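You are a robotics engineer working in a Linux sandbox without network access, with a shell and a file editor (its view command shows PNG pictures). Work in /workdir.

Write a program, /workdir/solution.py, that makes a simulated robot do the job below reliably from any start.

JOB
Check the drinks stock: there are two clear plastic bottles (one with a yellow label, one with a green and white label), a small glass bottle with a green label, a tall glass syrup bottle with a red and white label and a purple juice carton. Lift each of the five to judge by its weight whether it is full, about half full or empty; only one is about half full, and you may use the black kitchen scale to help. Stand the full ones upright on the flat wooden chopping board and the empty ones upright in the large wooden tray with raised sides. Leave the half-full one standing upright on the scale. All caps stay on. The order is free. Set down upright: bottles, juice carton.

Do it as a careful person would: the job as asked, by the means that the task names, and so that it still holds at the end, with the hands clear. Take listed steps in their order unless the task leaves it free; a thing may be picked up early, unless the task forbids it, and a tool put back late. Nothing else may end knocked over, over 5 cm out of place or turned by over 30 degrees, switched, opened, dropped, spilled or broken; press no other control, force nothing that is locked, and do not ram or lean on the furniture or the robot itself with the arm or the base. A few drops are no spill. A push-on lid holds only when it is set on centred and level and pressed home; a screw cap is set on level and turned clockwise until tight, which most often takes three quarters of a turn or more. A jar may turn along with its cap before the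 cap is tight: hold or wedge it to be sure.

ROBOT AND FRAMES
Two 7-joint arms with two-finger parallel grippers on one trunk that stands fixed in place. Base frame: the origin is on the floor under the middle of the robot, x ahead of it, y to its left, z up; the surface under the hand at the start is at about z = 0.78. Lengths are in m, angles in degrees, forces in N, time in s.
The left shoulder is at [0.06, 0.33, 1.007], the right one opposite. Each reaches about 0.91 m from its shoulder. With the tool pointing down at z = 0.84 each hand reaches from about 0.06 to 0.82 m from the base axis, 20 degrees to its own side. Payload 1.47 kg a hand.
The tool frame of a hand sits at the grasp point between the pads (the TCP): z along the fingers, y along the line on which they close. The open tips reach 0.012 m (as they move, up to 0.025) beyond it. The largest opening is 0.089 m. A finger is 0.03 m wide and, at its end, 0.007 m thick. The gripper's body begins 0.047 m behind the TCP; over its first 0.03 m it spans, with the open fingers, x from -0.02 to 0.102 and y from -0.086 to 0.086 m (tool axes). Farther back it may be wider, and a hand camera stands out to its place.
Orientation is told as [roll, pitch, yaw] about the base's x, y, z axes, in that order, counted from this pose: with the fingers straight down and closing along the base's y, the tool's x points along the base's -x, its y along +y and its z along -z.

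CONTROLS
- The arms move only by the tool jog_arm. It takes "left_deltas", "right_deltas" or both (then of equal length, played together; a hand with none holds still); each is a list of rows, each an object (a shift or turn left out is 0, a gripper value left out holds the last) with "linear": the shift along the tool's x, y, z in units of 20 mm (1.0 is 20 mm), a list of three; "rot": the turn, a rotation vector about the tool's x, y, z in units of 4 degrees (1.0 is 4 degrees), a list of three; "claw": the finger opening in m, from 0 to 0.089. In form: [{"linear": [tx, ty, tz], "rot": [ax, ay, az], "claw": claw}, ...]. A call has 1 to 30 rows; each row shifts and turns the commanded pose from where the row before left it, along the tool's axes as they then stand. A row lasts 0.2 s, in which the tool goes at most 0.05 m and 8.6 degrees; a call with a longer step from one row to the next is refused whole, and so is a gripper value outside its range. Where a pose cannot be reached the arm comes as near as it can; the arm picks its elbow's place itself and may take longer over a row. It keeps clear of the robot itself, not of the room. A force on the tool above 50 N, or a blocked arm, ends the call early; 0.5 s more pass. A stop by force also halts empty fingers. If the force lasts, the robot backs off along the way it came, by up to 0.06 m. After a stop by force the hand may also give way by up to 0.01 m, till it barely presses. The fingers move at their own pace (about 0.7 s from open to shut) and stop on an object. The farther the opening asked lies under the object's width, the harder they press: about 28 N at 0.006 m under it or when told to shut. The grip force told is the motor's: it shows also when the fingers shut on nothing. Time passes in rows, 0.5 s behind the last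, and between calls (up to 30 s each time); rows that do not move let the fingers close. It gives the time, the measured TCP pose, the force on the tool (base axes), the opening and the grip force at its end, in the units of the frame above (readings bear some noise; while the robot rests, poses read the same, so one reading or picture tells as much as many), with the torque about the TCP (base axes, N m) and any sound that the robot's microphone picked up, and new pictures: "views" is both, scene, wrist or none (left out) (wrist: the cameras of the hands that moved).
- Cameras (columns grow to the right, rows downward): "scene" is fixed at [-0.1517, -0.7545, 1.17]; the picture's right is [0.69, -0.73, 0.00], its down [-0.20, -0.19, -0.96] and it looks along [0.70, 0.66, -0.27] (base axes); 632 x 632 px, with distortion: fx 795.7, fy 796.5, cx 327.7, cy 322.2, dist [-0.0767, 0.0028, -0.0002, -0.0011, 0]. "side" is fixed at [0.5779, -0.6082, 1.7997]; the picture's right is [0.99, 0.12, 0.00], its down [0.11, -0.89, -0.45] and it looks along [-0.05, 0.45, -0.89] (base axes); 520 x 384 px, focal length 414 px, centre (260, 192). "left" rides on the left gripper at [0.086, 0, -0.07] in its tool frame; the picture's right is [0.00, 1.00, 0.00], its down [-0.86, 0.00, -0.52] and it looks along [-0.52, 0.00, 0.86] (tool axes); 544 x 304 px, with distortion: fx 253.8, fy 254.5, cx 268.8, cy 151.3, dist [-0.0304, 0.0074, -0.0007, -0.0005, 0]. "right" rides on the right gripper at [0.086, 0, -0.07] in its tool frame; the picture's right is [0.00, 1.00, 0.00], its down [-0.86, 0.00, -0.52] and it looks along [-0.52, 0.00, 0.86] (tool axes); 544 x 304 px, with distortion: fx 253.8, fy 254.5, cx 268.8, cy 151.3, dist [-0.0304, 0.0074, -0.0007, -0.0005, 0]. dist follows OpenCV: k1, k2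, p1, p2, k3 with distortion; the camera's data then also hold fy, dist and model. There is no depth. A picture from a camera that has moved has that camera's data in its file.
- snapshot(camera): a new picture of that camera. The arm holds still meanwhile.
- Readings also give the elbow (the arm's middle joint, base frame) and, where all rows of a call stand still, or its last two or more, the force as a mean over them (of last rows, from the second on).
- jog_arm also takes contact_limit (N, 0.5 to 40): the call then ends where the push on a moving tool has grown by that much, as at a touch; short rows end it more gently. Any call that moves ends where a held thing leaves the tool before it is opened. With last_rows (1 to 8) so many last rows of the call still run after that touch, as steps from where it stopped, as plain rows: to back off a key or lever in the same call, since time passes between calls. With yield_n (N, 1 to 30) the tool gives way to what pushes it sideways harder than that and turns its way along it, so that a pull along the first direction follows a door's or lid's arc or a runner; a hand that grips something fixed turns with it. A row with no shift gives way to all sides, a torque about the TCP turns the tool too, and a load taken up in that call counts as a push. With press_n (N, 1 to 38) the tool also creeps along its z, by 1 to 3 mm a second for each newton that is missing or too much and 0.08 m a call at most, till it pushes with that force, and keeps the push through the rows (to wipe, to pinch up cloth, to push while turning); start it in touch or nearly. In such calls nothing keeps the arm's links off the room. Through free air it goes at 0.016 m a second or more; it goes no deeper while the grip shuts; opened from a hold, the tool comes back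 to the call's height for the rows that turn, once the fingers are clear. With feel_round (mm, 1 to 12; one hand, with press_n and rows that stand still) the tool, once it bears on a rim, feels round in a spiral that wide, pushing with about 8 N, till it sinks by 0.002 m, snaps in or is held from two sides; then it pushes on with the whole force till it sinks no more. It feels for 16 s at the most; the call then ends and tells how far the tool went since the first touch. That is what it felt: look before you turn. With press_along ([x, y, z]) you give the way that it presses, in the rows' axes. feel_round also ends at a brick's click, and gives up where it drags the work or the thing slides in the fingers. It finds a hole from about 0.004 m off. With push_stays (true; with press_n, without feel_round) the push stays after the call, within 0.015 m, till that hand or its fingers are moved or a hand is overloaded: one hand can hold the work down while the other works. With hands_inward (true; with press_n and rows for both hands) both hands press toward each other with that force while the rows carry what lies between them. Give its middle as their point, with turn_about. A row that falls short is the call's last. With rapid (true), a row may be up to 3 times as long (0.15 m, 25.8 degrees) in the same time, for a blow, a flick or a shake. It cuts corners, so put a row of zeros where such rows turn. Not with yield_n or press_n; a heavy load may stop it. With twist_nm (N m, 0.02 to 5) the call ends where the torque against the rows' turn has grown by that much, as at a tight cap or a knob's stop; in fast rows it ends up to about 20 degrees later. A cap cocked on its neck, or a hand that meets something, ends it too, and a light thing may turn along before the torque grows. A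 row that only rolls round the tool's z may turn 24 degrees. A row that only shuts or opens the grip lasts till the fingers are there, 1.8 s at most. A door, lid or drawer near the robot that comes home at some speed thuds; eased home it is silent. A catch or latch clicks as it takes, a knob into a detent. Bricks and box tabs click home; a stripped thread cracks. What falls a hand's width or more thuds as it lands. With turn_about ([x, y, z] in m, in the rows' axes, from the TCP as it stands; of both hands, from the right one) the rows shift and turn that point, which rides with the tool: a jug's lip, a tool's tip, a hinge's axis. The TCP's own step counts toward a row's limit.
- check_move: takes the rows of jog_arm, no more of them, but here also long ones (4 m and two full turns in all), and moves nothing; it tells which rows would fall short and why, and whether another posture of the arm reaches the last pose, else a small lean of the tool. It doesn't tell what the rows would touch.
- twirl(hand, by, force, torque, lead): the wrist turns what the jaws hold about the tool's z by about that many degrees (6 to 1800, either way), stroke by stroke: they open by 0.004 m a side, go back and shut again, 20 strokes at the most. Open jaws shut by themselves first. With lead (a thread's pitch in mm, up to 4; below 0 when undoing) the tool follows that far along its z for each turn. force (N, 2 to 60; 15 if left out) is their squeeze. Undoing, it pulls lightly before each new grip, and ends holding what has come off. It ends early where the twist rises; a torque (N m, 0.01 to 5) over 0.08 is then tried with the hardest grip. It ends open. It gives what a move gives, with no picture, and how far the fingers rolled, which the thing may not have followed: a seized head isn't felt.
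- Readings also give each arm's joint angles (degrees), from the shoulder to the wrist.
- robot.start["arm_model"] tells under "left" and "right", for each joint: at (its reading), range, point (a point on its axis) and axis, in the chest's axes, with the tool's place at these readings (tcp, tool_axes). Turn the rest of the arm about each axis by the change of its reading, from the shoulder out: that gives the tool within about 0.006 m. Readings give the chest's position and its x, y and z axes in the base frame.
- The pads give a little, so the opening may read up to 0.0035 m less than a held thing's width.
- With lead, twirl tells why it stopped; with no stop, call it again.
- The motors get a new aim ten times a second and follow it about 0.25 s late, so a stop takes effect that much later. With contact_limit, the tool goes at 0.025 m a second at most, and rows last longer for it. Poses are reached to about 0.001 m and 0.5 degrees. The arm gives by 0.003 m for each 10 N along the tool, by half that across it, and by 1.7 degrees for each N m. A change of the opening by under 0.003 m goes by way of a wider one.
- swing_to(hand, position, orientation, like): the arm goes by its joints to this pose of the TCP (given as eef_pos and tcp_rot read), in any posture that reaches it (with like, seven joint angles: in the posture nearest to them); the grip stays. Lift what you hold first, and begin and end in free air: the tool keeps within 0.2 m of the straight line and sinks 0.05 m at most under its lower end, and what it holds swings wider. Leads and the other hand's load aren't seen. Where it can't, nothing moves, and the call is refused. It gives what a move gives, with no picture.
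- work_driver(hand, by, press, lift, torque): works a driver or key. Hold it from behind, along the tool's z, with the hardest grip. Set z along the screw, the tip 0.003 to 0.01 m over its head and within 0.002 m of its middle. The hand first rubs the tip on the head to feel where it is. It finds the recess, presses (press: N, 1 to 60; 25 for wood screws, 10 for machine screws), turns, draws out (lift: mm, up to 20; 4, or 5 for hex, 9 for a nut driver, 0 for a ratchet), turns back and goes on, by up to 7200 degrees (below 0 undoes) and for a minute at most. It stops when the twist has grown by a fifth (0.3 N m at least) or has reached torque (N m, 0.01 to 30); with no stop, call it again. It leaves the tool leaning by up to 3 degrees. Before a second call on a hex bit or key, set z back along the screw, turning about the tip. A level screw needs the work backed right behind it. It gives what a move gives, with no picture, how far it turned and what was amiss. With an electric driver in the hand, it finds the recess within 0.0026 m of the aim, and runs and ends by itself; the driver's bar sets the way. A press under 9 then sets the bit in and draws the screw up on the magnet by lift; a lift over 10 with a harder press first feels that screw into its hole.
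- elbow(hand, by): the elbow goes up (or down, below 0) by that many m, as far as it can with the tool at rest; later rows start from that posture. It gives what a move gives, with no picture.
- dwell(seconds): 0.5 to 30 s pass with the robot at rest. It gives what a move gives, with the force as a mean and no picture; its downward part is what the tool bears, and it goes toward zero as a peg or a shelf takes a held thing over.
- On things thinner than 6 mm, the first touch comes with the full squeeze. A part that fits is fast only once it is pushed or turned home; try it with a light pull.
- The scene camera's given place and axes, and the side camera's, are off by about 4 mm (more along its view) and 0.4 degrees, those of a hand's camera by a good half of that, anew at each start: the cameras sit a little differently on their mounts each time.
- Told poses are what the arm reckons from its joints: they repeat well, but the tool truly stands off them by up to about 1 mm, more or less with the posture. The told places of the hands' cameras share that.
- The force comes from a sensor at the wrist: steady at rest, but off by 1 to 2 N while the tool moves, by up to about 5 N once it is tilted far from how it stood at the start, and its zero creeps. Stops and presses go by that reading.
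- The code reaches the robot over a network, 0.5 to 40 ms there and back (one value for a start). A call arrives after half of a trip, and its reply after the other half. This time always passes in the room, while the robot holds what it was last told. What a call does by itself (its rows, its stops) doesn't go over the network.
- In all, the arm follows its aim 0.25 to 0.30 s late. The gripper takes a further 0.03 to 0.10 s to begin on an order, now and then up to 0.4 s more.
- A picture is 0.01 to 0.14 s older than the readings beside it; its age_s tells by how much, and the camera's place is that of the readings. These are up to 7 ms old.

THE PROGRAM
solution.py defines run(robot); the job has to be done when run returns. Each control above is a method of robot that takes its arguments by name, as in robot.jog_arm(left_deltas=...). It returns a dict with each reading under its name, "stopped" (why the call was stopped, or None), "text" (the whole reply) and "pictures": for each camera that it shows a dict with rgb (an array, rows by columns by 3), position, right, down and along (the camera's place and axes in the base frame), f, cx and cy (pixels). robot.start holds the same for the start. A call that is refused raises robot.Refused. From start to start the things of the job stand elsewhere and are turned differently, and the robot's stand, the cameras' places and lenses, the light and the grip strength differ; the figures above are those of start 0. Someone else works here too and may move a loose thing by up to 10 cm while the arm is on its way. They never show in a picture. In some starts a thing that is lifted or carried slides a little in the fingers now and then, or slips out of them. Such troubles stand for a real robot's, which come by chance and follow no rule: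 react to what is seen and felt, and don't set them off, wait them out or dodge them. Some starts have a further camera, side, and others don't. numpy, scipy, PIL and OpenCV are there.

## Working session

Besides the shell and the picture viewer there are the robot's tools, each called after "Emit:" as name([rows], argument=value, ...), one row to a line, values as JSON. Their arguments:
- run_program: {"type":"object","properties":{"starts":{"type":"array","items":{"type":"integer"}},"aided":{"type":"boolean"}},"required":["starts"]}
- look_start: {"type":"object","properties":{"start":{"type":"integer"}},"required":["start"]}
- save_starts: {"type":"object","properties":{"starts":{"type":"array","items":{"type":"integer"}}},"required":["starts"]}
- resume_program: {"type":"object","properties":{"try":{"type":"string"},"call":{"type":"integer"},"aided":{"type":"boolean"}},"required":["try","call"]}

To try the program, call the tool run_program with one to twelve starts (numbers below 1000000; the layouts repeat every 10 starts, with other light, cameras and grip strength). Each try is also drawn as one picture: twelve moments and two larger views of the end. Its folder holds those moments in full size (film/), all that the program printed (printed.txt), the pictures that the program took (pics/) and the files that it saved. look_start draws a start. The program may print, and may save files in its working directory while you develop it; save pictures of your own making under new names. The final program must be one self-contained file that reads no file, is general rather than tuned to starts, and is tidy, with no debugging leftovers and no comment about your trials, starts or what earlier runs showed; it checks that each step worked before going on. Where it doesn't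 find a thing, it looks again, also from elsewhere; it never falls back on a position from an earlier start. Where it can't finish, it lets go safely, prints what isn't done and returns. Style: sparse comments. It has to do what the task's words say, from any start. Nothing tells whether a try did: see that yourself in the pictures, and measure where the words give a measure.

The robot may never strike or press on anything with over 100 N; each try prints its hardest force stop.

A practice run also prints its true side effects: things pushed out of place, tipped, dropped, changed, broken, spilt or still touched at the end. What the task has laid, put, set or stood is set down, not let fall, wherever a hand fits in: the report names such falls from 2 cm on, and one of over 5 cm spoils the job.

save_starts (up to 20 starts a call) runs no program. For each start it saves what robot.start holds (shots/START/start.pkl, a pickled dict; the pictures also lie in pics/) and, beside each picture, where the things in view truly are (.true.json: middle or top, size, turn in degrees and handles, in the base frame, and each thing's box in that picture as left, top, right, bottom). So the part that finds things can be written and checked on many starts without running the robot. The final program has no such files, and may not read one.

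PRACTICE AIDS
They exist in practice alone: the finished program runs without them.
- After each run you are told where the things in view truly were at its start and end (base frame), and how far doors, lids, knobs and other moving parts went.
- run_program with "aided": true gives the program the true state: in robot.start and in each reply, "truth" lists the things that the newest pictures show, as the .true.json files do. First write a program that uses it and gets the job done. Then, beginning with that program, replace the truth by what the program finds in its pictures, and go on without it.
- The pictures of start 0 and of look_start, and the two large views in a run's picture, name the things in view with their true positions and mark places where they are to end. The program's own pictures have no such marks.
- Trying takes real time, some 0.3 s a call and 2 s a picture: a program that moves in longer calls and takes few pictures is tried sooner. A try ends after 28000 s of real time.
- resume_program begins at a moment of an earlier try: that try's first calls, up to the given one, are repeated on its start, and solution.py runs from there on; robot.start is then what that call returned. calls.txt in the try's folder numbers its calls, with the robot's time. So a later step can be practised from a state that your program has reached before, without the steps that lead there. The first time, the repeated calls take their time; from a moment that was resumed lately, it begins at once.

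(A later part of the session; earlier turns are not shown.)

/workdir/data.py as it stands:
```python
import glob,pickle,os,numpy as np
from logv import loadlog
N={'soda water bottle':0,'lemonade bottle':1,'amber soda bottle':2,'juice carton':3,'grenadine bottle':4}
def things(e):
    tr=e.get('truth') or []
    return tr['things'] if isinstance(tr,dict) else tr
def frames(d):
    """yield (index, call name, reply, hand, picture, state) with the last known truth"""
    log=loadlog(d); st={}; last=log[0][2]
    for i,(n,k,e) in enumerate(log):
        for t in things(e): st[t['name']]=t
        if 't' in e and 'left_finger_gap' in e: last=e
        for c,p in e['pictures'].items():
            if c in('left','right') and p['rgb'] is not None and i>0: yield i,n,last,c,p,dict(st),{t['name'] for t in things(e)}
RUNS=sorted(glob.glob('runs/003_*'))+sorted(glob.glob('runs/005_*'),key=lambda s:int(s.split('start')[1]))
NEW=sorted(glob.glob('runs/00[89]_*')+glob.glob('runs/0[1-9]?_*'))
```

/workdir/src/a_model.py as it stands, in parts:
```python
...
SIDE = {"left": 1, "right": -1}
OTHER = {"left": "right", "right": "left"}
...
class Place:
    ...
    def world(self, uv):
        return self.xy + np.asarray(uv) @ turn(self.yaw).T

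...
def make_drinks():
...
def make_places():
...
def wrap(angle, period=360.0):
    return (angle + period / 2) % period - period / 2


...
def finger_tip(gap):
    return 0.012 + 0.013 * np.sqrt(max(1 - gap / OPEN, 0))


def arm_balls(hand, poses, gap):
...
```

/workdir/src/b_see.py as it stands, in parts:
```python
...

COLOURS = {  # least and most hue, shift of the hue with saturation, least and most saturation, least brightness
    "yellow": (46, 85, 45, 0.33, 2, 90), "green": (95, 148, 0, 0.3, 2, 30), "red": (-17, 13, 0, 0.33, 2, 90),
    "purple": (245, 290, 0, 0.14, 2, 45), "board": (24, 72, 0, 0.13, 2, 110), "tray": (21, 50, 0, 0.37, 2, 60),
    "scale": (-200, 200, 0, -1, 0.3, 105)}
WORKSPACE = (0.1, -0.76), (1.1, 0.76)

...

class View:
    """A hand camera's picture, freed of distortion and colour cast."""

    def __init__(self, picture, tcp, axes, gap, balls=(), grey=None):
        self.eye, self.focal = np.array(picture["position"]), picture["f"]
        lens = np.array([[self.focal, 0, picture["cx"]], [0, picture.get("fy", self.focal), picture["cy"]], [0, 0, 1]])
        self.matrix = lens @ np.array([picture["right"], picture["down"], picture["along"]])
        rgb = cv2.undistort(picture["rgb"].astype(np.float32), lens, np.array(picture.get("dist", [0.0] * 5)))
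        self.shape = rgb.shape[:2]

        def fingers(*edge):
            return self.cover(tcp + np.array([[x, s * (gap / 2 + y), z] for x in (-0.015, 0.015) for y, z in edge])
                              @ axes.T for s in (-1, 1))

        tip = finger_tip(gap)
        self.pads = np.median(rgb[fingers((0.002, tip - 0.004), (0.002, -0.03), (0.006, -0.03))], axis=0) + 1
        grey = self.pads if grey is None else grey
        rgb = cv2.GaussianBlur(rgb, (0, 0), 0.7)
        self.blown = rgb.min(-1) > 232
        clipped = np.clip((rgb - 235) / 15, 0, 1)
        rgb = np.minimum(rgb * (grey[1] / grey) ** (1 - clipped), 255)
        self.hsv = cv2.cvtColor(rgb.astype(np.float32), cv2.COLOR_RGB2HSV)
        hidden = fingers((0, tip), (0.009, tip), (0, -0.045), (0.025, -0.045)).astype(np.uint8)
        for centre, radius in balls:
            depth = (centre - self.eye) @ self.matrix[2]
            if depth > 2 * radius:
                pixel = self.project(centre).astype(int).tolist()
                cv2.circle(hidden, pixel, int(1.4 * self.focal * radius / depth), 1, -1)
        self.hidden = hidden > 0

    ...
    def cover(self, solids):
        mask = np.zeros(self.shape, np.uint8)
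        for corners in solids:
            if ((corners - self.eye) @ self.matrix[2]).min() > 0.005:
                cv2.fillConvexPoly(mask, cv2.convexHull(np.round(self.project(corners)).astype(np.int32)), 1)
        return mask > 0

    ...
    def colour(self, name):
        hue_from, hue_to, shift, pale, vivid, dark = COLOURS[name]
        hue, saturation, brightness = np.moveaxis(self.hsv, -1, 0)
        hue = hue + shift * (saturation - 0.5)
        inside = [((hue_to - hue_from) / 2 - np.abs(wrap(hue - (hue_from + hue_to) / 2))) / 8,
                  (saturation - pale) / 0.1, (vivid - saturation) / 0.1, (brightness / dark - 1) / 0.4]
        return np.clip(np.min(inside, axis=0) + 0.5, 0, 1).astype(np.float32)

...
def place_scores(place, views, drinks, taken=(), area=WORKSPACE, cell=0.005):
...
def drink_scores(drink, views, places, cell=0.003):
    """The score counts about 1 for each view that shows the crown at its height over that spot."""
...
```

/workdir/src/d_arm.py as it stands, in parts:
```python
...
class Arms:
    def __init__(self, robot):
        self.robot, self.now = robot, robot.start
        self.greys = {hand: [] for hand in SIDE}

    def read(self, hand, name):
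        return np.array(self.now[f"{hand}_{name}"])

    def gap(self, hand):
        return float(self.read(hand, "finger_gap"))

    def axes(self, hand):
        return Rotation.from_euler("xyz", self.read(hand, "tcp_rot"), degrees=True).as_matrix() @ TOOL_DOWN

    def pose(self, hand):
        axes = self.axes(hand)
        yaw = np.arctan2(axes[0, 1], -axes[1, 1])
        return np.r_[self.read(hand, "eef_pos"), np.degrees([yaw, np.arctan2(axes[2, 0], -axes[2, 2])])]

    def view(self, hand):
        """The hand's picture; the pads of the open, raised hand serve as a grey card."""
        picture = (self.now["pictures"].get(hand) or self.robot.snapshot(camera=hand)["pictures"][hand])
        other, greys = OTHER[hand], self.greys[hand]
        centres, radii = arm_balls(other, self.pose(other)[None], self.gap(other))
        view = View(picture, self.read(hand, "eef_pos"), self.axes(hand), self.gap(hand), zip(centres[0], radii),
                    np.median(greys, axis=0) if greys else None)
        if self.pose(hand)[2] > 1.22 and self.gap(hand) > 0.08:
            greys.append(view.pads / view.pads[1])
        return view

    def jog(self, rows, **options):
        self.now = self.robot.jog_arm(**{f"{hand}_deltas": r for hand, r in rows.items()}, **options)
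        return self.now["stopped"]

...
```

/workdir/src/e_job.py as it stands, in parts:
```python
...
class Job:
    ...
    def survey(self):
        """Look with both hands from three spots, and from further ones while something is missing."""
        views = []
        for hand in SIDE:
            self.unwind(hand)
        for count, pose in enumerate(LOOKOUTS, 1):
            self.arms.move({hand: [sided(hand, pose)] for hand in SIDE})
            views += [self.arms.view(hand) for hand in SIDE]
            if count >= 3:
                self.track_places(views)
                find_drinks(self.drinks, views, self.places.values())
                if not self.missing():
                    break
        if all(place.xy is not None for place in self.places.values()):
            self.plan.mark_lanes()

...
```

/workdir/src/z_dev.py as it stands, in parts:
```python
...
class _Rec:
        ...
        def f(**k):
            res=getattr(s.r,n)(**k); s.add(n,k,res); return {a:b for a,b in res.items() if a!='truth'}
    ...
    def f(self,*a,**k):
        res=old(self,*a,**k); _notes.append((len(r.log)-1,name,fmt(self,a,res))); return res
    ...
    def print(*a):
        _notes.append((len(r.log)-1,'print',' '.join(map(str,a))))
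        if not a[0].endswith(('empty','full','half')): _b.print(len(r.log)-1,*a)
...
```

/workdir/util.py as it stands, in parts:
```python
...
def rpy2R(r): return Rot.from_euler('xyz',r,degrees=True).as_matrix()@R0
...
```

```bash
cd /workdir; python - <<'E'
p='src/b_see.py'; s=open(p).read()
a=s.index('class View:'); b=s.index('        for centre, radius in balls:')
s=s[:a]+'''def colour_cast(picture):
    """The camera's gain of each channel, from a picture of the whole work area."""
    rgb = picture["rgb"][::3, ::3].reshape(-1, 3).astype(float)
    rgb = rgb[(rgb.max(1) < 245) & (rgb.min(1) > 10)]
    return np.median(rgb / rgb[:, 1:2], axis=0) / TABLE_TINT


class View:
    """A hand camera's picture, freed of distortion and colour cast."""

    def __init__(self, picture, cast, tcp, axes, gap, balls=()):
        self.eye, self.focal = np.array(picture["position"]), picture["f"]
        lens = np.array([[self.focal, 0, picture["cx"]], [0, picture.get("fy", self.focal), picture["cy"]], [0, 0, 1]])
        self.matrix = lens @ np.array([picture["right"], picture["down"], picture["along"]])
        rgb = cv2.undistort(picture["rgb"].astype(np.float32), lens, np.array(picture.get("dist", [0.0] * 5)))
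        rgb = cv2.GaussianBlur(rgb, (0, 0), 0.7)
        self.shape, self.blown = rgb.shape[:2], rgb.min(-1) > 232
        unclipped = np.clip((250 - rgb) / 15, 0, 1)
        self.hsv = cv2.cvtColor(np.minimum(rgb / cast ** unclipped, 255).astype(np.float32), cv2.COLOR_RGB2HSV)
        edge = (0, finger_tip(gap)), (0.009, finger_tip(gap)), (0, -0.045), (0.025, -0.045)
        finger = np.array([[x, gap / 2 + y, z] for x in (-0.015, 0.015) for y, z in edge])
        hidden = self.cover(tcp + finger * [1, side, 1] @ axes.T for side in (-1, 1)).astype(np.uint8)
'''+s[b:]
s=s.replace('WORKSPACE = (0.1','TABLE_TINT = np.array([1.085, 1.0, 0.945])\nWORKSPACE = (0.1')
s=s.replace('''COLOURS = {  # least and most hue, shift of the hue with saturation, least and most saturation, least brightness
''','''COLOURS = {  # least and most hue, shift of the hue with saturation, least and most saturation, least brightness
''')
s=s.replace('''(saturation - pale) / 0.1,''','''(saturation - pale) / (0.2 if name == "tray" else 0.1),''')
s=s.replace('"tray": (21, 50, 0, 0.37, 2, 60)','"tray": (21, 52, 0, 0.35, 2, 70)')
open(p,'w').write(s)
p='src/d_arm.py'; s=open(p).read()
a=s.index('    def view(self, hand):'); b=s.index('    def jog(')
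s=s[:a]+'''    def view(self, hand, overview=False):
        picture = self.now["pictures"].get(hand) or self.robot.snapshot(camera=hand)["pictures"][hand]
        if overview:
            self.casts[hand].append(colour_cast(picture))
        other = OTHER[hand]
        centres, radii = arm_balls(other, self.pose(other)[None], self.gap(other))
        return View(picture, np.median(self.casts[hand], axis=0), self.read(hand, "eef_pos"), self.axes(hand),
                    self.gap(hand), zip(centres[0], radii))

'''+s[b:]
s=s.replace("self.greys = {hand: [] for hand in SIDE}","self.casts = {hand: [] for hand in SIDE}")
open(p,'w').write(s)
p='src/e_job.py'; s=open(p).read()
s=s.replace("views += [self.arms.view(hand) for hand in SIDE]","views += [self.arms.view(hand, overview=True) for hand in SIDE]")
open(p,'w').write(s)
E
cat > vis.py <<'E'
exec(open('/workdir/src/a_model.py').read()+open('/workdir/src/b_see.py').read())
from data import *
from util import rpy2R
from tile import tile
np.set_printoptions(precision=3,suppress=True,linewidth=200)
def vframes(d,n=None):
    casts={'left':[],'right':[]}
    for j,(i,nm,e,c,p,st,seen) in enumerate(frames(d)):
        if n and j>=n: return
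        if j<(4 if d in RUNS else 6): casts[c].append(colour_cast(p))
        yield i,e,c,View(p,np.median(casts[c],0),np.array(e[c+'_eef_pos']),rpy2R(e[c+'_tcp_rot']),e[c+'_finger_gap']),p,st,seen
E
cat > ev.py <<'E'
from vis import *
import sys
for d in (sys.argv[1:] or RUNS+NEW):
    F=list(vframes(d,4 if d in RUNS else 6)); st=F[-1][5]; V=[f[3] for f in F]
    D=make_drinks(); P=make_places(); out=[]; taken=[]
    for k,nm in(('empty','tray'),('full','board'),('half','kitchen scale pan')):
        pl=P[k]; xy,yaw,sc=place_scores(pl,V,D,taken); j=sc.argmax(); pl.xy=xy[j]; pl.yaw=yaw[j]; taken.append(pl)
        t=st[nm]; e=(pl.world([0.018,0]) if k=='half' else pl.xy)-t['top'][:2]
        far=np.linalg.norm(xy-xy[j],axis=1)>(0.15 if k!='half' else 0.03)
        out.append('%s %2.0f %2.0f y%2.0f %.2f/%.2f'%(pl.name[0],*(e*1000),wrap(pl.yaw-t['yaw'],90),sc[j],sc[far].max()))
    if d not in RUNS:
      for nm,k in N.items():
        dr=D[k]; xy,yaw,sc=drink_scores(dr,V,P.values()); c=np.array(st[nm]['centre'][:2])
        near=np.linalg.norm(xy-c,axis=1)<0.05; j=np.where(near,sc,-9).argmax()
        out.append('%s %.0f %.1f'%(dr.colour[0].upper(),np.linalg.norm(xy[j]-c)*1000,sc[j])+('/%.1f'%sc[~near].max() if k>1 else ''))
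    print(d[-3:],'|'.join(out))
E
python ev.py; ./build.sh z_dev.py
```

```text
rt0 t  0  5 y 0 0.80/0.42|b  1 -1 y 0 0.91/0.33|s  0  0 y 0 0.90/0.60
rt1 t 10  0 y 0 0.74/0.42|b -1  1 y-2 0.85/0.40|s  0  0 y 0 0.92/0.63
rt2 t  2  3 y 0 0.77/0.39|b  4  2 y 1 0.80/0.38|s  0  0 y 0 0.90/0.61
rt3 t -1 -5 y-1 0.76/0.38|b  1 -2 y-1 0.92/0.30|s  0  0 y 0 0.92/0.61
rt4 t  7 -8 y 0 0.71/0.38|b -1 -5 y-1 0.94/0.40|s  0  0 y 0 0.88/0.60
rt5 t  0  5 y 0 0.81/0.43|b  2  2 y 1 0.82/0.46|s  5  5 y 0 0.85/0.60
rt6 t  0  0 y 0 0.75/0.40|b  5  0 y 0 0.91/0.44|s  0  0 y 0 0.88/0.63
rt7 t 10  0 y 0 0.68/0.38|b  4  0 y-1 0.75/0.28|s  0  0 y 0 0.94/0.61
rt8 t  2 -1 y 0 0.74/0.42|b  5  0 y 0 0.86/0.29|s  0  5 y 0 0.91/0.60
rt9 t  0  0 y-3 0.71/0.39|b  6  1 y 0 0.91/0.37|s  5  0 y 0 0.85/0.64
t10 t  0  0 y 0 0.76/0.43|b  1  4 y-3 0.74/0.33|s  0  0 y 0 0.90/0.59
t11 t  5  0 y 0 0.71/0.39|b -1 -4 y-2 0.89/0.40|s  0  0 y 0 0.93/0.59
t12 t -3 -2 y 0 0.78/0.43|b  4 -3 y 1 0.77/0.35|s  0  0 y 0 0.94/0.60
t20 t  5  5 y 0 0.77/0.43|b  6  4 y 0 0.69/0.30|s  5  5 y 0 0.88/0.66|Y 5 3.0|Y 5 3.8|G 6 3.2/0.1|P 8 3.6/0.7|R 4 1.9/0.8
t21 t  0  5 y 0 0.85/0.44|b -1  1 y-2 0.89/0.30|s  0  5 y 0 0.93/0.65|Y 7 2.8|Y 4 3.6|G 4 2.6/0.4|P 6 2.5/0.5|R 3 1.6/0.6
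t22 t -3  3 y 0 0.79/0.41|b -1  2 y 1 0.72/0.46|s  0  0 y 0 0.89/0.62|Y 2 2.4|Y 1 4.1|G 1 4.5/0.2|P 3 3.2/0.4|R 3 1.6/0.7
```

```bash
cd /workdir && cat build.sh && wc -l src/*.py && cat src/a_model.py src/b_see.py
```

```text
#!/bin/sh
cd /workdir/src; cat a_model.py b_see.py c_plan.py d_arm.py e_job.py $1 > ../solution.py; cd ..; python -c "import solution"
  243 src/a_model.py
  204 src/b_see.py
  171 src/c_plan.py
  101 src/d_arm.py
  289 src/e_job.py
   94 src/e_job0.py
   18 src/t1.py
   35 src/z_dev.py
 1155 total
"""Weigh five drinks in the hand and sort them: full to the board, empty to the tray, half full to the scale."""
from dataclasses import dataclass, field

import cv2
import numpy as np
from scipy import ndimage, optimize, sparse
from scipy.sparse.csgraph import dijkstra
from scipy.spatial.transform import Rotation

TABLE = 0.78
OPEN = 0.089
CLEAR_Z = 1.16
SIDE = {"left": 1, "right": -1}
OTHER = {"left": "right", "right": "left"}
TOOL_DOWN = np.diag([-1.0, 1.0, -1.0])


@dataclass(eq=False)
class Drink:
    name: str
    colour: str
    tiers: tuple  # (radius or half width, height) of stacked parts, the cap last
    cap_depth: float
    grip: float  # height of the TCP over the foot
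    width: float
    tare: float
    content: float
    tilts: tuple = (20, 30, 40, 48, 56, 65, 73)
    square: bool = False
    xy: np.ndarray = None
    yaw: float = 0.0
    foot: float = TABLE
    slide: float = 0.0  # how far it has slid down in the fingers
    weights: list = field(default_factory=list)
    tries: int = 0

    @property
    def radius(self):
        return self.tiers[0][0]

    @property
    def height(self):
        return self.tiers[-1][1]

    @property
    def hang(self):
        return self.grip + self.slide

    @property
    def crown(self):
        """The coloured part seen from above: half width of its square, radius, top and depth."""
        if self.square:
            return self.radius, 0.0, self.tiers[0][1], self.cap_depth
        return 0.0, self.tiers[-1][0], self.height, self.cap_depth

    def prisms(self):
        half = self.radius if self.square else 0.0
        tiers = [(r - half, self.foot + h) for r, h in self.tiers]
        return [(self.xy, self.yaw, (half, half), tiers)]

    def solids(self, above):
        """Corner points of its convex parts higher than a level."""
        angles = np.radians(self.yaw + np.arange(45, 405, 90 if self.square else 30))
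        ring = np.c_[np.cos(angles), np.sin(angles)] * (1.42 if self.square else 1.1)
        return [np.array([[*xy, z] for xy in self.xy + r * ring for z in (max(above, self.foot), self.foot + h)])
                for r, h in self.tiers if self.foot + h > above]


@dataclass(eq=False)
class Place:
    name: str
    half: tuple
    floor: float
    spots: tuple  # (u, v, extra cost) in the place's own axes
    rims: tuple = ()
    marks: tuple = ()  # light patches on a dark body: (u, half length, half width, weight)
    xy: np.ndarray = None
    yaw: float = 0.0

    def world(self, uv):
        return self.xy + np.asarray(uv) @ turn(self.yaw).T

    def local(self, xy):
        return (np.asarray(xy) - self.xy) @ turn(self.yaw)

    def holds(self, drink):
        if self.marks:
            return np.linalg.norm(self.local(drink.xy) - self.spots[0][:2]) < 0.03
        return (np.abs(self.local(drink.xy)) + drink.radius < self.half).all()

    def prisms(self):
        parts = [(self.xy, self.yaw, self.half, [(0.0, TABLE + self.floor)])]
        if self.rims:
            (a, b), w = self.half, 0.007
            for s in (-1, 1):
                parts.append((self.world([0, s * (b - w)]), self.yaw, (a, w), [(0.0, TABLE + self.rims[0])]))
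                parts.append((self.world([s * (a - w), 0]), self.yaw, (w, b), [(0.0, TABLE + self.rims[1])]))
        return parts


def make_drinks():
    return [
        Drink("plastic bottle with the green label", "yellow",
              ((0.032, 0.15), (0.027, 0.172), (0.02, 0.19), (0.016, 0.216)), 0.014, 0.207, 0.031, 0.03, 0.5),
        Drink("plastic bottle with the yellow label", "yellow",
              ((0.033, 0.16), (0.027, 0.185), (0.02, 0.205), (0.016, 0.236)), 0.018, 0.226, 0.031, 0.03, 0.5),
        Drink("small glass bottle", "green",
              ((0.027, 0.1), (0.021, 0.125), (0.0145, 0.166)), 0.007, 0.155, 0.03, 0.16, 0.195),
        Drink("juice carton", "purple",
              ((0.0345, 0.221), (0.0135, 0.236)), 0.004, 0.206, 0.068, 0.035, 0.275, square=True),
        Drink("syrup bottle", "red",
              ((0.036, 0.19), (0.027, 0.21), (0.0165, 0.301)), 0.025, 0.25, 0.027, 0.63, 0.91, tilts=(56, 65, 73)),
    ]


def make_places():
    def mirrored(*spots):
        return tuple({(su * u, sv * v, c) for u, v, c in spots for su in (-1, 1) for sv in (-1, 1)})

    return {
        "full": Place("board", (0.14, 0.11), 0.016,
                      mirrored((0.066, 0, 0), (0.07, 0.025, 0.08), (0.078, 0.05, 0.25), (0, 0.05, 0.6), (0, 0, 0.7))),
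        "half": Place("scale", (0.11, 0.085), 0.018, ((0.018, 0, 0),),
                      marks=((-0.086, 0.0135, 0.031, 1), (0.09, 0.004, 0.022, 3))),
        "empty": Place("tray", (0.23, 0.155), 0.009,
                       mirrored((0.075, 0.04, 0), (0.13, 0.06, 0.1), (0.13, 0, 0.1), (0, 0.06, 0.2), (0, 0, 0.2)),
                       rims=(0.048, 0.062)),
    }


# Geometry. A pose is (x, y, z, heading, tilt from straight down), with the camera on the upper side of the hand.

def turn(degrees):
    c, s = np.cos(np.radians(degrees)), np.sin(np.radians(degrees))
    return np.array([[c, -s], [s, c]])


def wrap(angle, period=360.0):
    return (angle + period / 2) % period - period / 2


def tool_axes(poses):
    yaw, tilt = np.radians(poses[..., 3]), np.radians(poses[..., 4])
    c, s, ct, st = np.cos(yaw), np.sin(yaw), np.cos(tilt), np.sin(tilt)
    columns = [(ct * c, ct * s, st), (s, -c, 0 * c), (st * c, st * s, -ct)]
    return np.stack([np.stack(column, -1) for column in columns], -1)


def shoulder(hand):
    return np.array([0.06, 0.33 * SIDE[hand], 1.007])


def bearing(hand, xy):
    d = np.asarray(xy) - shoulder(hand)[:2]
    return np.degrees(np.arctan2(d[..., 1], d[..., 0]))


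def shifted(pose, up=0.0, back=0.0):
    return pose + np.array([*(turn(pose[3]) @ [-back, 0]), up, 0, 0])


def sample(path, step=0.01):
    path = np.asarray(path, float)
    along = np.r_[0, np.cumsum(span(np.diff(path, axis=0)) + 1e-9)]
    at = np.linspace(0, along[-1], int(along[-1] / step) + 2)
    return np.stack([np.interp(at, along, column) for column in path.T], -1)


def span(steps):
    return np.linalg.norm(steps * [1, 1, 1, 0.004, 0.004], axis=-1)


def wrist_centre(hand, poses):
    z = tool_axes(poses)[..., 2]
    flange = poses[..., :3] - 0.247 * z - shoulder(hand)
    across = flange - z * np.sum(flange * z, -1, keepdims=True)
    return flange - 0.076 * across / np.linalg.norm(across, axis=-1, keepdims=True)


def reach_margin(hand, poses):
    distance = np.linalg.norm(wrist_centre(hand, poses), axis=-1)
    return np.minimum(0.643 - distance, distance - 0.19)


HAND_BALLS = np.array([
    [0, 0.03, -0.072, 0.027], [0, -0.03, -0.072, 0.027], [0, 0, -0.072, 0.027],
    [0, 0.02, -0.112, 0.036], [0, -0.02, -0.112, 0.036], [0, 0, -0.155, 0.047], [0, 0, -0.2, 0.05],
    [0, 0, -0.25, 0.055], [-0.042, 0, -0.104, 0.027], [0.092, 0, -0.082, 0.025], [0.06, 0, -0.105, 0.014],
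    [-0.065, 0, -0.25, 0.062], [-0.04, 0.05, -0.25, 0.055], [-0.04, -0.05, -0.25, 0.055]])


def finger_tip(gap):
    return 0.012 + 0.013 * np.sqrt(max(1 - gap / OPEN, 0))


def arm_balls(hand, poses, gap):
    y, tip = gap / 2, finger_tip(gap)
    finger = np.array([[0.009, y + 0.004, tip - 0.006, 0.008], [-0.009, y + 0.004, tip - 0.006, 0.008],
                       [0, y + 0.006, tip - 0.024, 0.015], [0, y + 0.012, -0.038, 0.017],
                       [0, 0.052 + 0.48 * y, -0.06, 0.014]])
    balls = np.vstack([HAND_BALLS, finger, finger * [1, -1, 1, 1]])
    centres = poses[:, None, :3] + np.einsum("nij,kj->nki", tool_axes(poses), balls[:, :3])
    wrist = wrist_centre(hand, poses)
    distance = np.linalg.norm(wrist, axis=-1)
    bend = np.arccos(np.clip((distance ** 2 + 0.351 ** 2 - 0.298 ** 2) / (2 * 0.351 * distance), -1, 1))
    rise = bend - 0.22 - np.arcsin(wrist[:, 2] / distance)
    inward = -wrist[:, :2] / np.linalg.norm(wrist[:, :2], axis=-1, keepdims=True)
    forearm = np.c_[inward * np.cos(rise)[:, None], np.sin(rise)]
    links = (shoulder(hand) + wrist)[:, None] + forearm[:, None] * np.array([0.07, 0.15, 0.23])[:, None]
    return np.concatenate([centres, links], 1), np.r_[balls[:, 3], 0.06, 0.06, 0.06]


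def load_discs(drink, poses):
    if drink.square:
        r = drink.radius
        discs = [(u * r / 2, v * r / 2, h, r * 0.71) for u in (-1, 1) for v in (-1, 1) for h in (0, 0.1)]
    else:
        discs = [(0, 0, 0, drink.radius)] + [(0, 0, h, r) for r, h in drink.tiers]
    u, v, h, radii = np.array(discs).T
    c, s = np.cos(np.radians(poses[:, 3:4])), np.sin(np.radians(poses[:, 3:4]))
    centres = np.stack([poses[:, :1] + c * u - s * v, poses[:, 1:2] + s * u + c * v,
                        poses[:, 2:3] - drink.hang + h], -1)
    return centres, radii


def distance_to(prisms, centres, flat=0.0, round_=0.0):
    """Least distance, per row, from balls (round_) or level discs (flat) to upright prisms."""
    best = np.full(len(centres), 1.0)
    x, y, z = np.moveaxis(centres, -1, 0)
    for xy, yaw, half, tiers in prisms:
        if (z - round_).min() > tiers[-1][1] + 0.08:
            continue
        c, s = turn(yaw)[:, 0]
        u = np.abs(c * (x - xy[0]) + s * (y - xy[1])) - half[0]
        v = np.abs(c * (y - xy[1]) - s * (x - xy[0])) - half[1]
        level = np.hypot(np.maximum(u, 0), np.maximum(v, 0)) + np.minimum(np.maximum(u, v), 0) - flat
        for radius, top in tiers:
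            a, b = level - radius, z - top
            d = np.hypot(np.maximum(a, 0), np.maximum(b, 0)) + np.minimum(np.maximum(a, b), 0)
            best = np.minimum(best, (d - round_).min(-1))
    return best



# Seeing. Only the hand cameras are used.

COLOURS = {  # least and most hue, shift of the hue with saturation, least and most saturation, least brightness
    "yellow": (46, 85, 45, 0.33, 2, 90), "green": (95, 148, 0, 0.3, 2, 30), "red": (-17, 13, 0, 0.33, 2, 90),
    "purple": (245, 290, 0, 0.14, 2, 45), "board": (24, 72, 0, 0.13, 2, 110), "tray": (21, 52, 0, 0.35, 2, 70),
    "scale": (-200, 200, 0, -1, 0.3, 105)}
TABLE_TINT = np.array([1.085, 1.0, 0.945])
WORKSPACE = (0.1, -0.76), (1.1, 0.76)


@dataclass
class Sighting:
    xy: np.ndarray
    yaw: float
    foot: float
    match: float
    seen: float


def colour_cast(picture):
    """The camera's gain of each channel, from a picture of the whole work area."""
    rgb = picture["rgb"][::3, ::3].reshape(-1, 3).astype(float)
    rgb = rgb[(rgb.max(1) < 245) & (rgb.min(1) > 10)]
    return np.median(rgb / rgb[:, 1:2], axis=0) / TABLE_TINT


class View:
    """A hand camera's picture, freed of distortion and colour cast."""

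    def __init__(self, picture, cast, tcp, axes, gap, balls=()):
        self.eye, self.focal = np.array(picture["position"]), picture["f"]
        lens = np.array([[self.focal, 0, picture["cx"]], [0, picture.get("fy", self.focal), picture["cy"]], [0, 0, 1]])
        self.matrix = lens @ np.array([picture["right"], picture["down"], picture["along"]])
        rgb = cv2.undistort(picture["rgb"].astype(np.float32), lens, np.array(picture.get("dist", [0.0] * 5)))
        rgb = cv2.GaussianBlur(rgb, (0, 0), 0.7)
        self.shape, self.blown = rgb.shape[:2], rgb.min(-1) > 232
        unclipped = np.clip((250 - rgb) / 15, 0, 1)
        self.hsv = cv2.cvtColor(np.minimum(rgb / cast ** unclipped, 255).astype(np.float32), cv2.COLOR_RGB2HSV)
        edge = (0, finger_tip(gap)), (0.009, finger_tip(gap)), (0, -0.045), (0.025, -0.045)
        finger = np.array([[x, gap / 2 + y, z] for x in (-0.015, 0.015) for y, z in edge])
        hidden = self.cover(tcp + finger * [1, side, 1] @ axes.T for side in (-1, 1)).astype(np.uint8)
        for centre, radius in balls:
            depth = (centre - self.eye) @ self.matrix[2]
            if depth > 2 * radius:
                pixel = self.project(centre).astype(int).tolist()
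                cv2.circle(hidden, pixel, int(1.4 * self.focal * radius / depth), 1, -1)
        self.hidden = hidden > 0

    def project(self, points):
        p = (points - self.eye) @ self.matrix.T
        return np.clip(p[..., :2] / np.maximum(p[..., 2:], 1e-3), -5000, 5000)

    def on_level(self, pixels, z):
        rays = np.c_[pixels, np.ones(len(pixels))] @ np.linalg.inv(self.matrix).T
        return self.eye[:2] + rays[:, :2] * (self.eye[2] - z) / np.maximum(-rays[:, 2:], 1e-3)

    def cover(self, solids):
        mask = np.zeros(self.shape, np.uint8)
        for corners in solids:
            if ((corners - self.eye) @ self.matrix[2]).min() > 0.005:
                cv2.fillConvexPoly(mask, cv2.convexHull(np.round(self.project(corners)).astype(np.int32)), 1)
        return mask > 0

    def clear(self, drinks, above):
        return ~self.hidden & ~self.cover(s for d in drinks if d.xy is not None for s in d.solids(above))

    def colour(self, name):
        hue_from, hue_to, shift, pale, vivid, dark = COLOURS[name]
        hue, saturation, brightness = np.moveaxis(self.hsv, -1, 0)
        hue = hue + shift * (saturation - 0.5)
        inside = [((hue_to - hue_from) / 2 - np.abs(wrap(hue - (hue_from + hue_to) / 2))) / 8,
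                  (saturation - pale) / (0.2 if name == "tray" else 0.1), (vivid - saturation) / 0.1, (brightness / dark - 1) / 0.4]
        return np.clip(np.min(inside, axis=0) + 0.5, 0, 1).astype(np.float32)

    def lay_out(self, image, points):
        pixels = self.project(points).astype(np.float32)
        return cv2.remap(image, pixels[..., 0], pixels[..., 1], cv2.INTER_LINEAR)

    def fit(self, drink, others=(), held=False):
        """Fit the outline of the drink's crown near where it is thought to be; a held one may have slid down."""
        half, radius, top, depth = drink.crown
        centre = np.r_[drink.xy, drink.foot + top - depth / 2]
        metre = self.focal / max((centre - self.eye) @ self.matrix[2], 0.03)
        reach = int((1.42 * half + radius + depth / 2 + 0.014) * metre) + 2
        steps = np.arange(-reach, reach + 1, reach // 40 + 1)
        pixels = (self.project(centre) + np.stack(np.meshgrid(steps, steps), -1).reshape(-1, 2)).astype(int)
        known = ((pixels >= 0) & (pixels < self.shape[::-1])).all(1)
        known[known] = self.clear(others, centre[2])[pixels[known, 1], pixels[known, 0]]
        shown = self.colour(drink.colour)[pixels[known, 1], pixels[known, 0]]

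        def outline(p):
            gaps = []
            for z in drink.foot + p[3] + top - np.linspace(0, depth, 4):
                uv = np.abs((self.on_level(pixels, z) - drink.xy - p[:2]) @ turn(drink.yaw + 1000 * p[2])) - half
                gaps.append(np.hypot(*np.maximum(uv, 0).T) + np.minimum(uv.max(1), 0) - radius)
            return np.clip(0.5 - np.min(gaps, axis=0) / (2 / metre + 0.001), 0, 1)

        free = np.eye(4)[[0, 1] + [2] * drink.square + [3] * held]
        p = np.zeros(4)
        if shown.sum() > 5:
            p = optimize.least_squares(lambda q: outline(q @ free)[known] - shown, np.zeros(len(free)),
                                       x_scale=0.002, xtol=1e-3, ftol=1e-3, max_nfev=40).x @ free
        model = outline(p)
        match = np.minimum(model[known], shown).sum() / (np.maximum(model[known], shown).sum() + 1e-6)
        return Sighting(drink.xy + p[:2], drink.yaw + 1000 * p[2], drink.foot + p[3], match,
                        model[known].sum() / (model.sum() + 1e-6))


def grid(low, high, cell):
    return np.stack(np.meshgrid(*(np.arange(a, b + 1e-9, cell) for a, b in zip(low, high)), indexing="ij"), -1)


def best_match(evidence, cell, size, template, yaws):
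    """For each cell the best score of the turned template, and that turn."""
    n = int(size / cell) * cell
    offsets = grid((-n, -n), (n, n), cell)
    scores = []
    for yaw in yaws:
        inside, around = template(offsets @ turn(yaw))
        around = around * (inside == 0)
        kernel = inside / inside.sum() - around / around.sum()
        scores.append(cv2.filter2D(evidence, -1, kernel.astype(np.float32), borderType=cv2.BORDER_CONSTANT))
    return np.max(scores, axis=0), np.asarray(yaws)[np.argmax(scores, axis=0)]


def place_scores(place, views, drinks, taken=(), area=WORKSPACE, cell=0.005):
    xy = grid(*area, cell)
    level = TABLE + (0.6 * place.rims[0] if place.rims else place.floor)
    points = np.dstack([xy, np.full(xy.shape[:2], level)])
    evidence = 0
    for view in views:
        known = view.clear(drinks, level) & ~(view.blown & (not place.marks))
        evidence += view.lay_out((2 * view.colour(place.name) - 1) * known, points)
    evidence = np.clip(evidence, -1, 1)
    for other in taken:
        evidence[(np.abs(other.local(xy)) < np.add(other.half, 0.01)).all(-1)] = -1

    def template(uv):
        def box(u, half, rim=0.0):
            return (np.abs(uv - [u, 0]) < np.add(half, rim)).all(-1)

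        if not place.marks:
            return box(0, place.half), box(0, place.half, 0.025)
        marks, near = (sum(w * box(u, half, rim) for u, *half, w in place.marks) for rim in (0, 0.014))
        return marks, box(0, place.half) * (1 + 8 * near)

    yaws = np.arange(0, 360 if place.marks else 180, 3.0)
    scores, yaws = best_match(evidence, cell, np.hypot(*place.half) + 0.03, template, yaws)
    return xy.reshape(-1, 2), yaws.ravel(), scores.ravel() / 2


def support(places, xy):
    level = np.full(np.shape(xy)[:-1], TABLE)
    for place in places:
        if place.xy is not None:
            level[(np.abs(place.local(xy)) < place.half).all(-1)] = TABLE + place.floor
    return level


def drink_scores(drink, views, places, cell=0.003):
    """The score counts about 1 for each view that shows the crown at its height over that spot."""
    half, radius, top, depth = drink.crown
    xy = grid(*WORKSPACE, cell)
    points = np.dstack([xy, support(places, xy) + top - depth / 2])
    evidence = sum(v.lay_out(v.colour(drink.colour), points) for v in views)

    def template(uv):
        out = np.abs(uv).max(-1) - half if half else np.linalg.norm(uv, axis=-1) - radius
        return out < 0, out < 0.016

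    yaws = np.arange(0, 90 if half else 1, 10.0)
    scores, yaws = best_match(evidence, cell, 1.42 * half + radius + 0.024, template, yaws)
    return xy.reshape(-1, 2), yaws.ravel(), scores.ravel()


def track_place(place, views, drinks, taken=()):
    """Find the place, or follow it if the views show it clearly elsewhere; gives whether it changed."""
    area = WORKSPACE if place.xy is None else (place.xy - 0.4, place.xy + 0.4)
    xy, yaws, scores = place_scores(place, views, drinks, taken, area)
    least = 0.73 if place.marks else 0.52
    if place.xy is not None:
        shift = np.linalg.norm(xy - place.xy, axis=1)
        least = max(least, scores[shift < 0.013].max() + 0.1)
        scores[shift > 0.14] = 0
    best = scores.argmax()
    if scores[best] > least:
        place.xy, place.yaw = xy[best], yaws[best]
    return scores[best] > least


def find_drinks(drinks, views, places):
    maps = {drink: drink_scores(drink, views, places) for drink in drinks}
    while maps:
        drink = max(maps, key=lambda d: maps[d][2].max())
        xy, yaws, scores = maps.pop(drink)
        best = scores.argmax()
        drink.xy = None
        if scores[best] > 1.3:
            drink.xy, drink.yaw, drink.foot = xy[best], yaws[best], float(support(places, xy[best]))
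            for _, _, rivals in maps.values():
                rivals[np.linalg.norm(xy - drink.xy, axis=1) < 0.045] = 0
```

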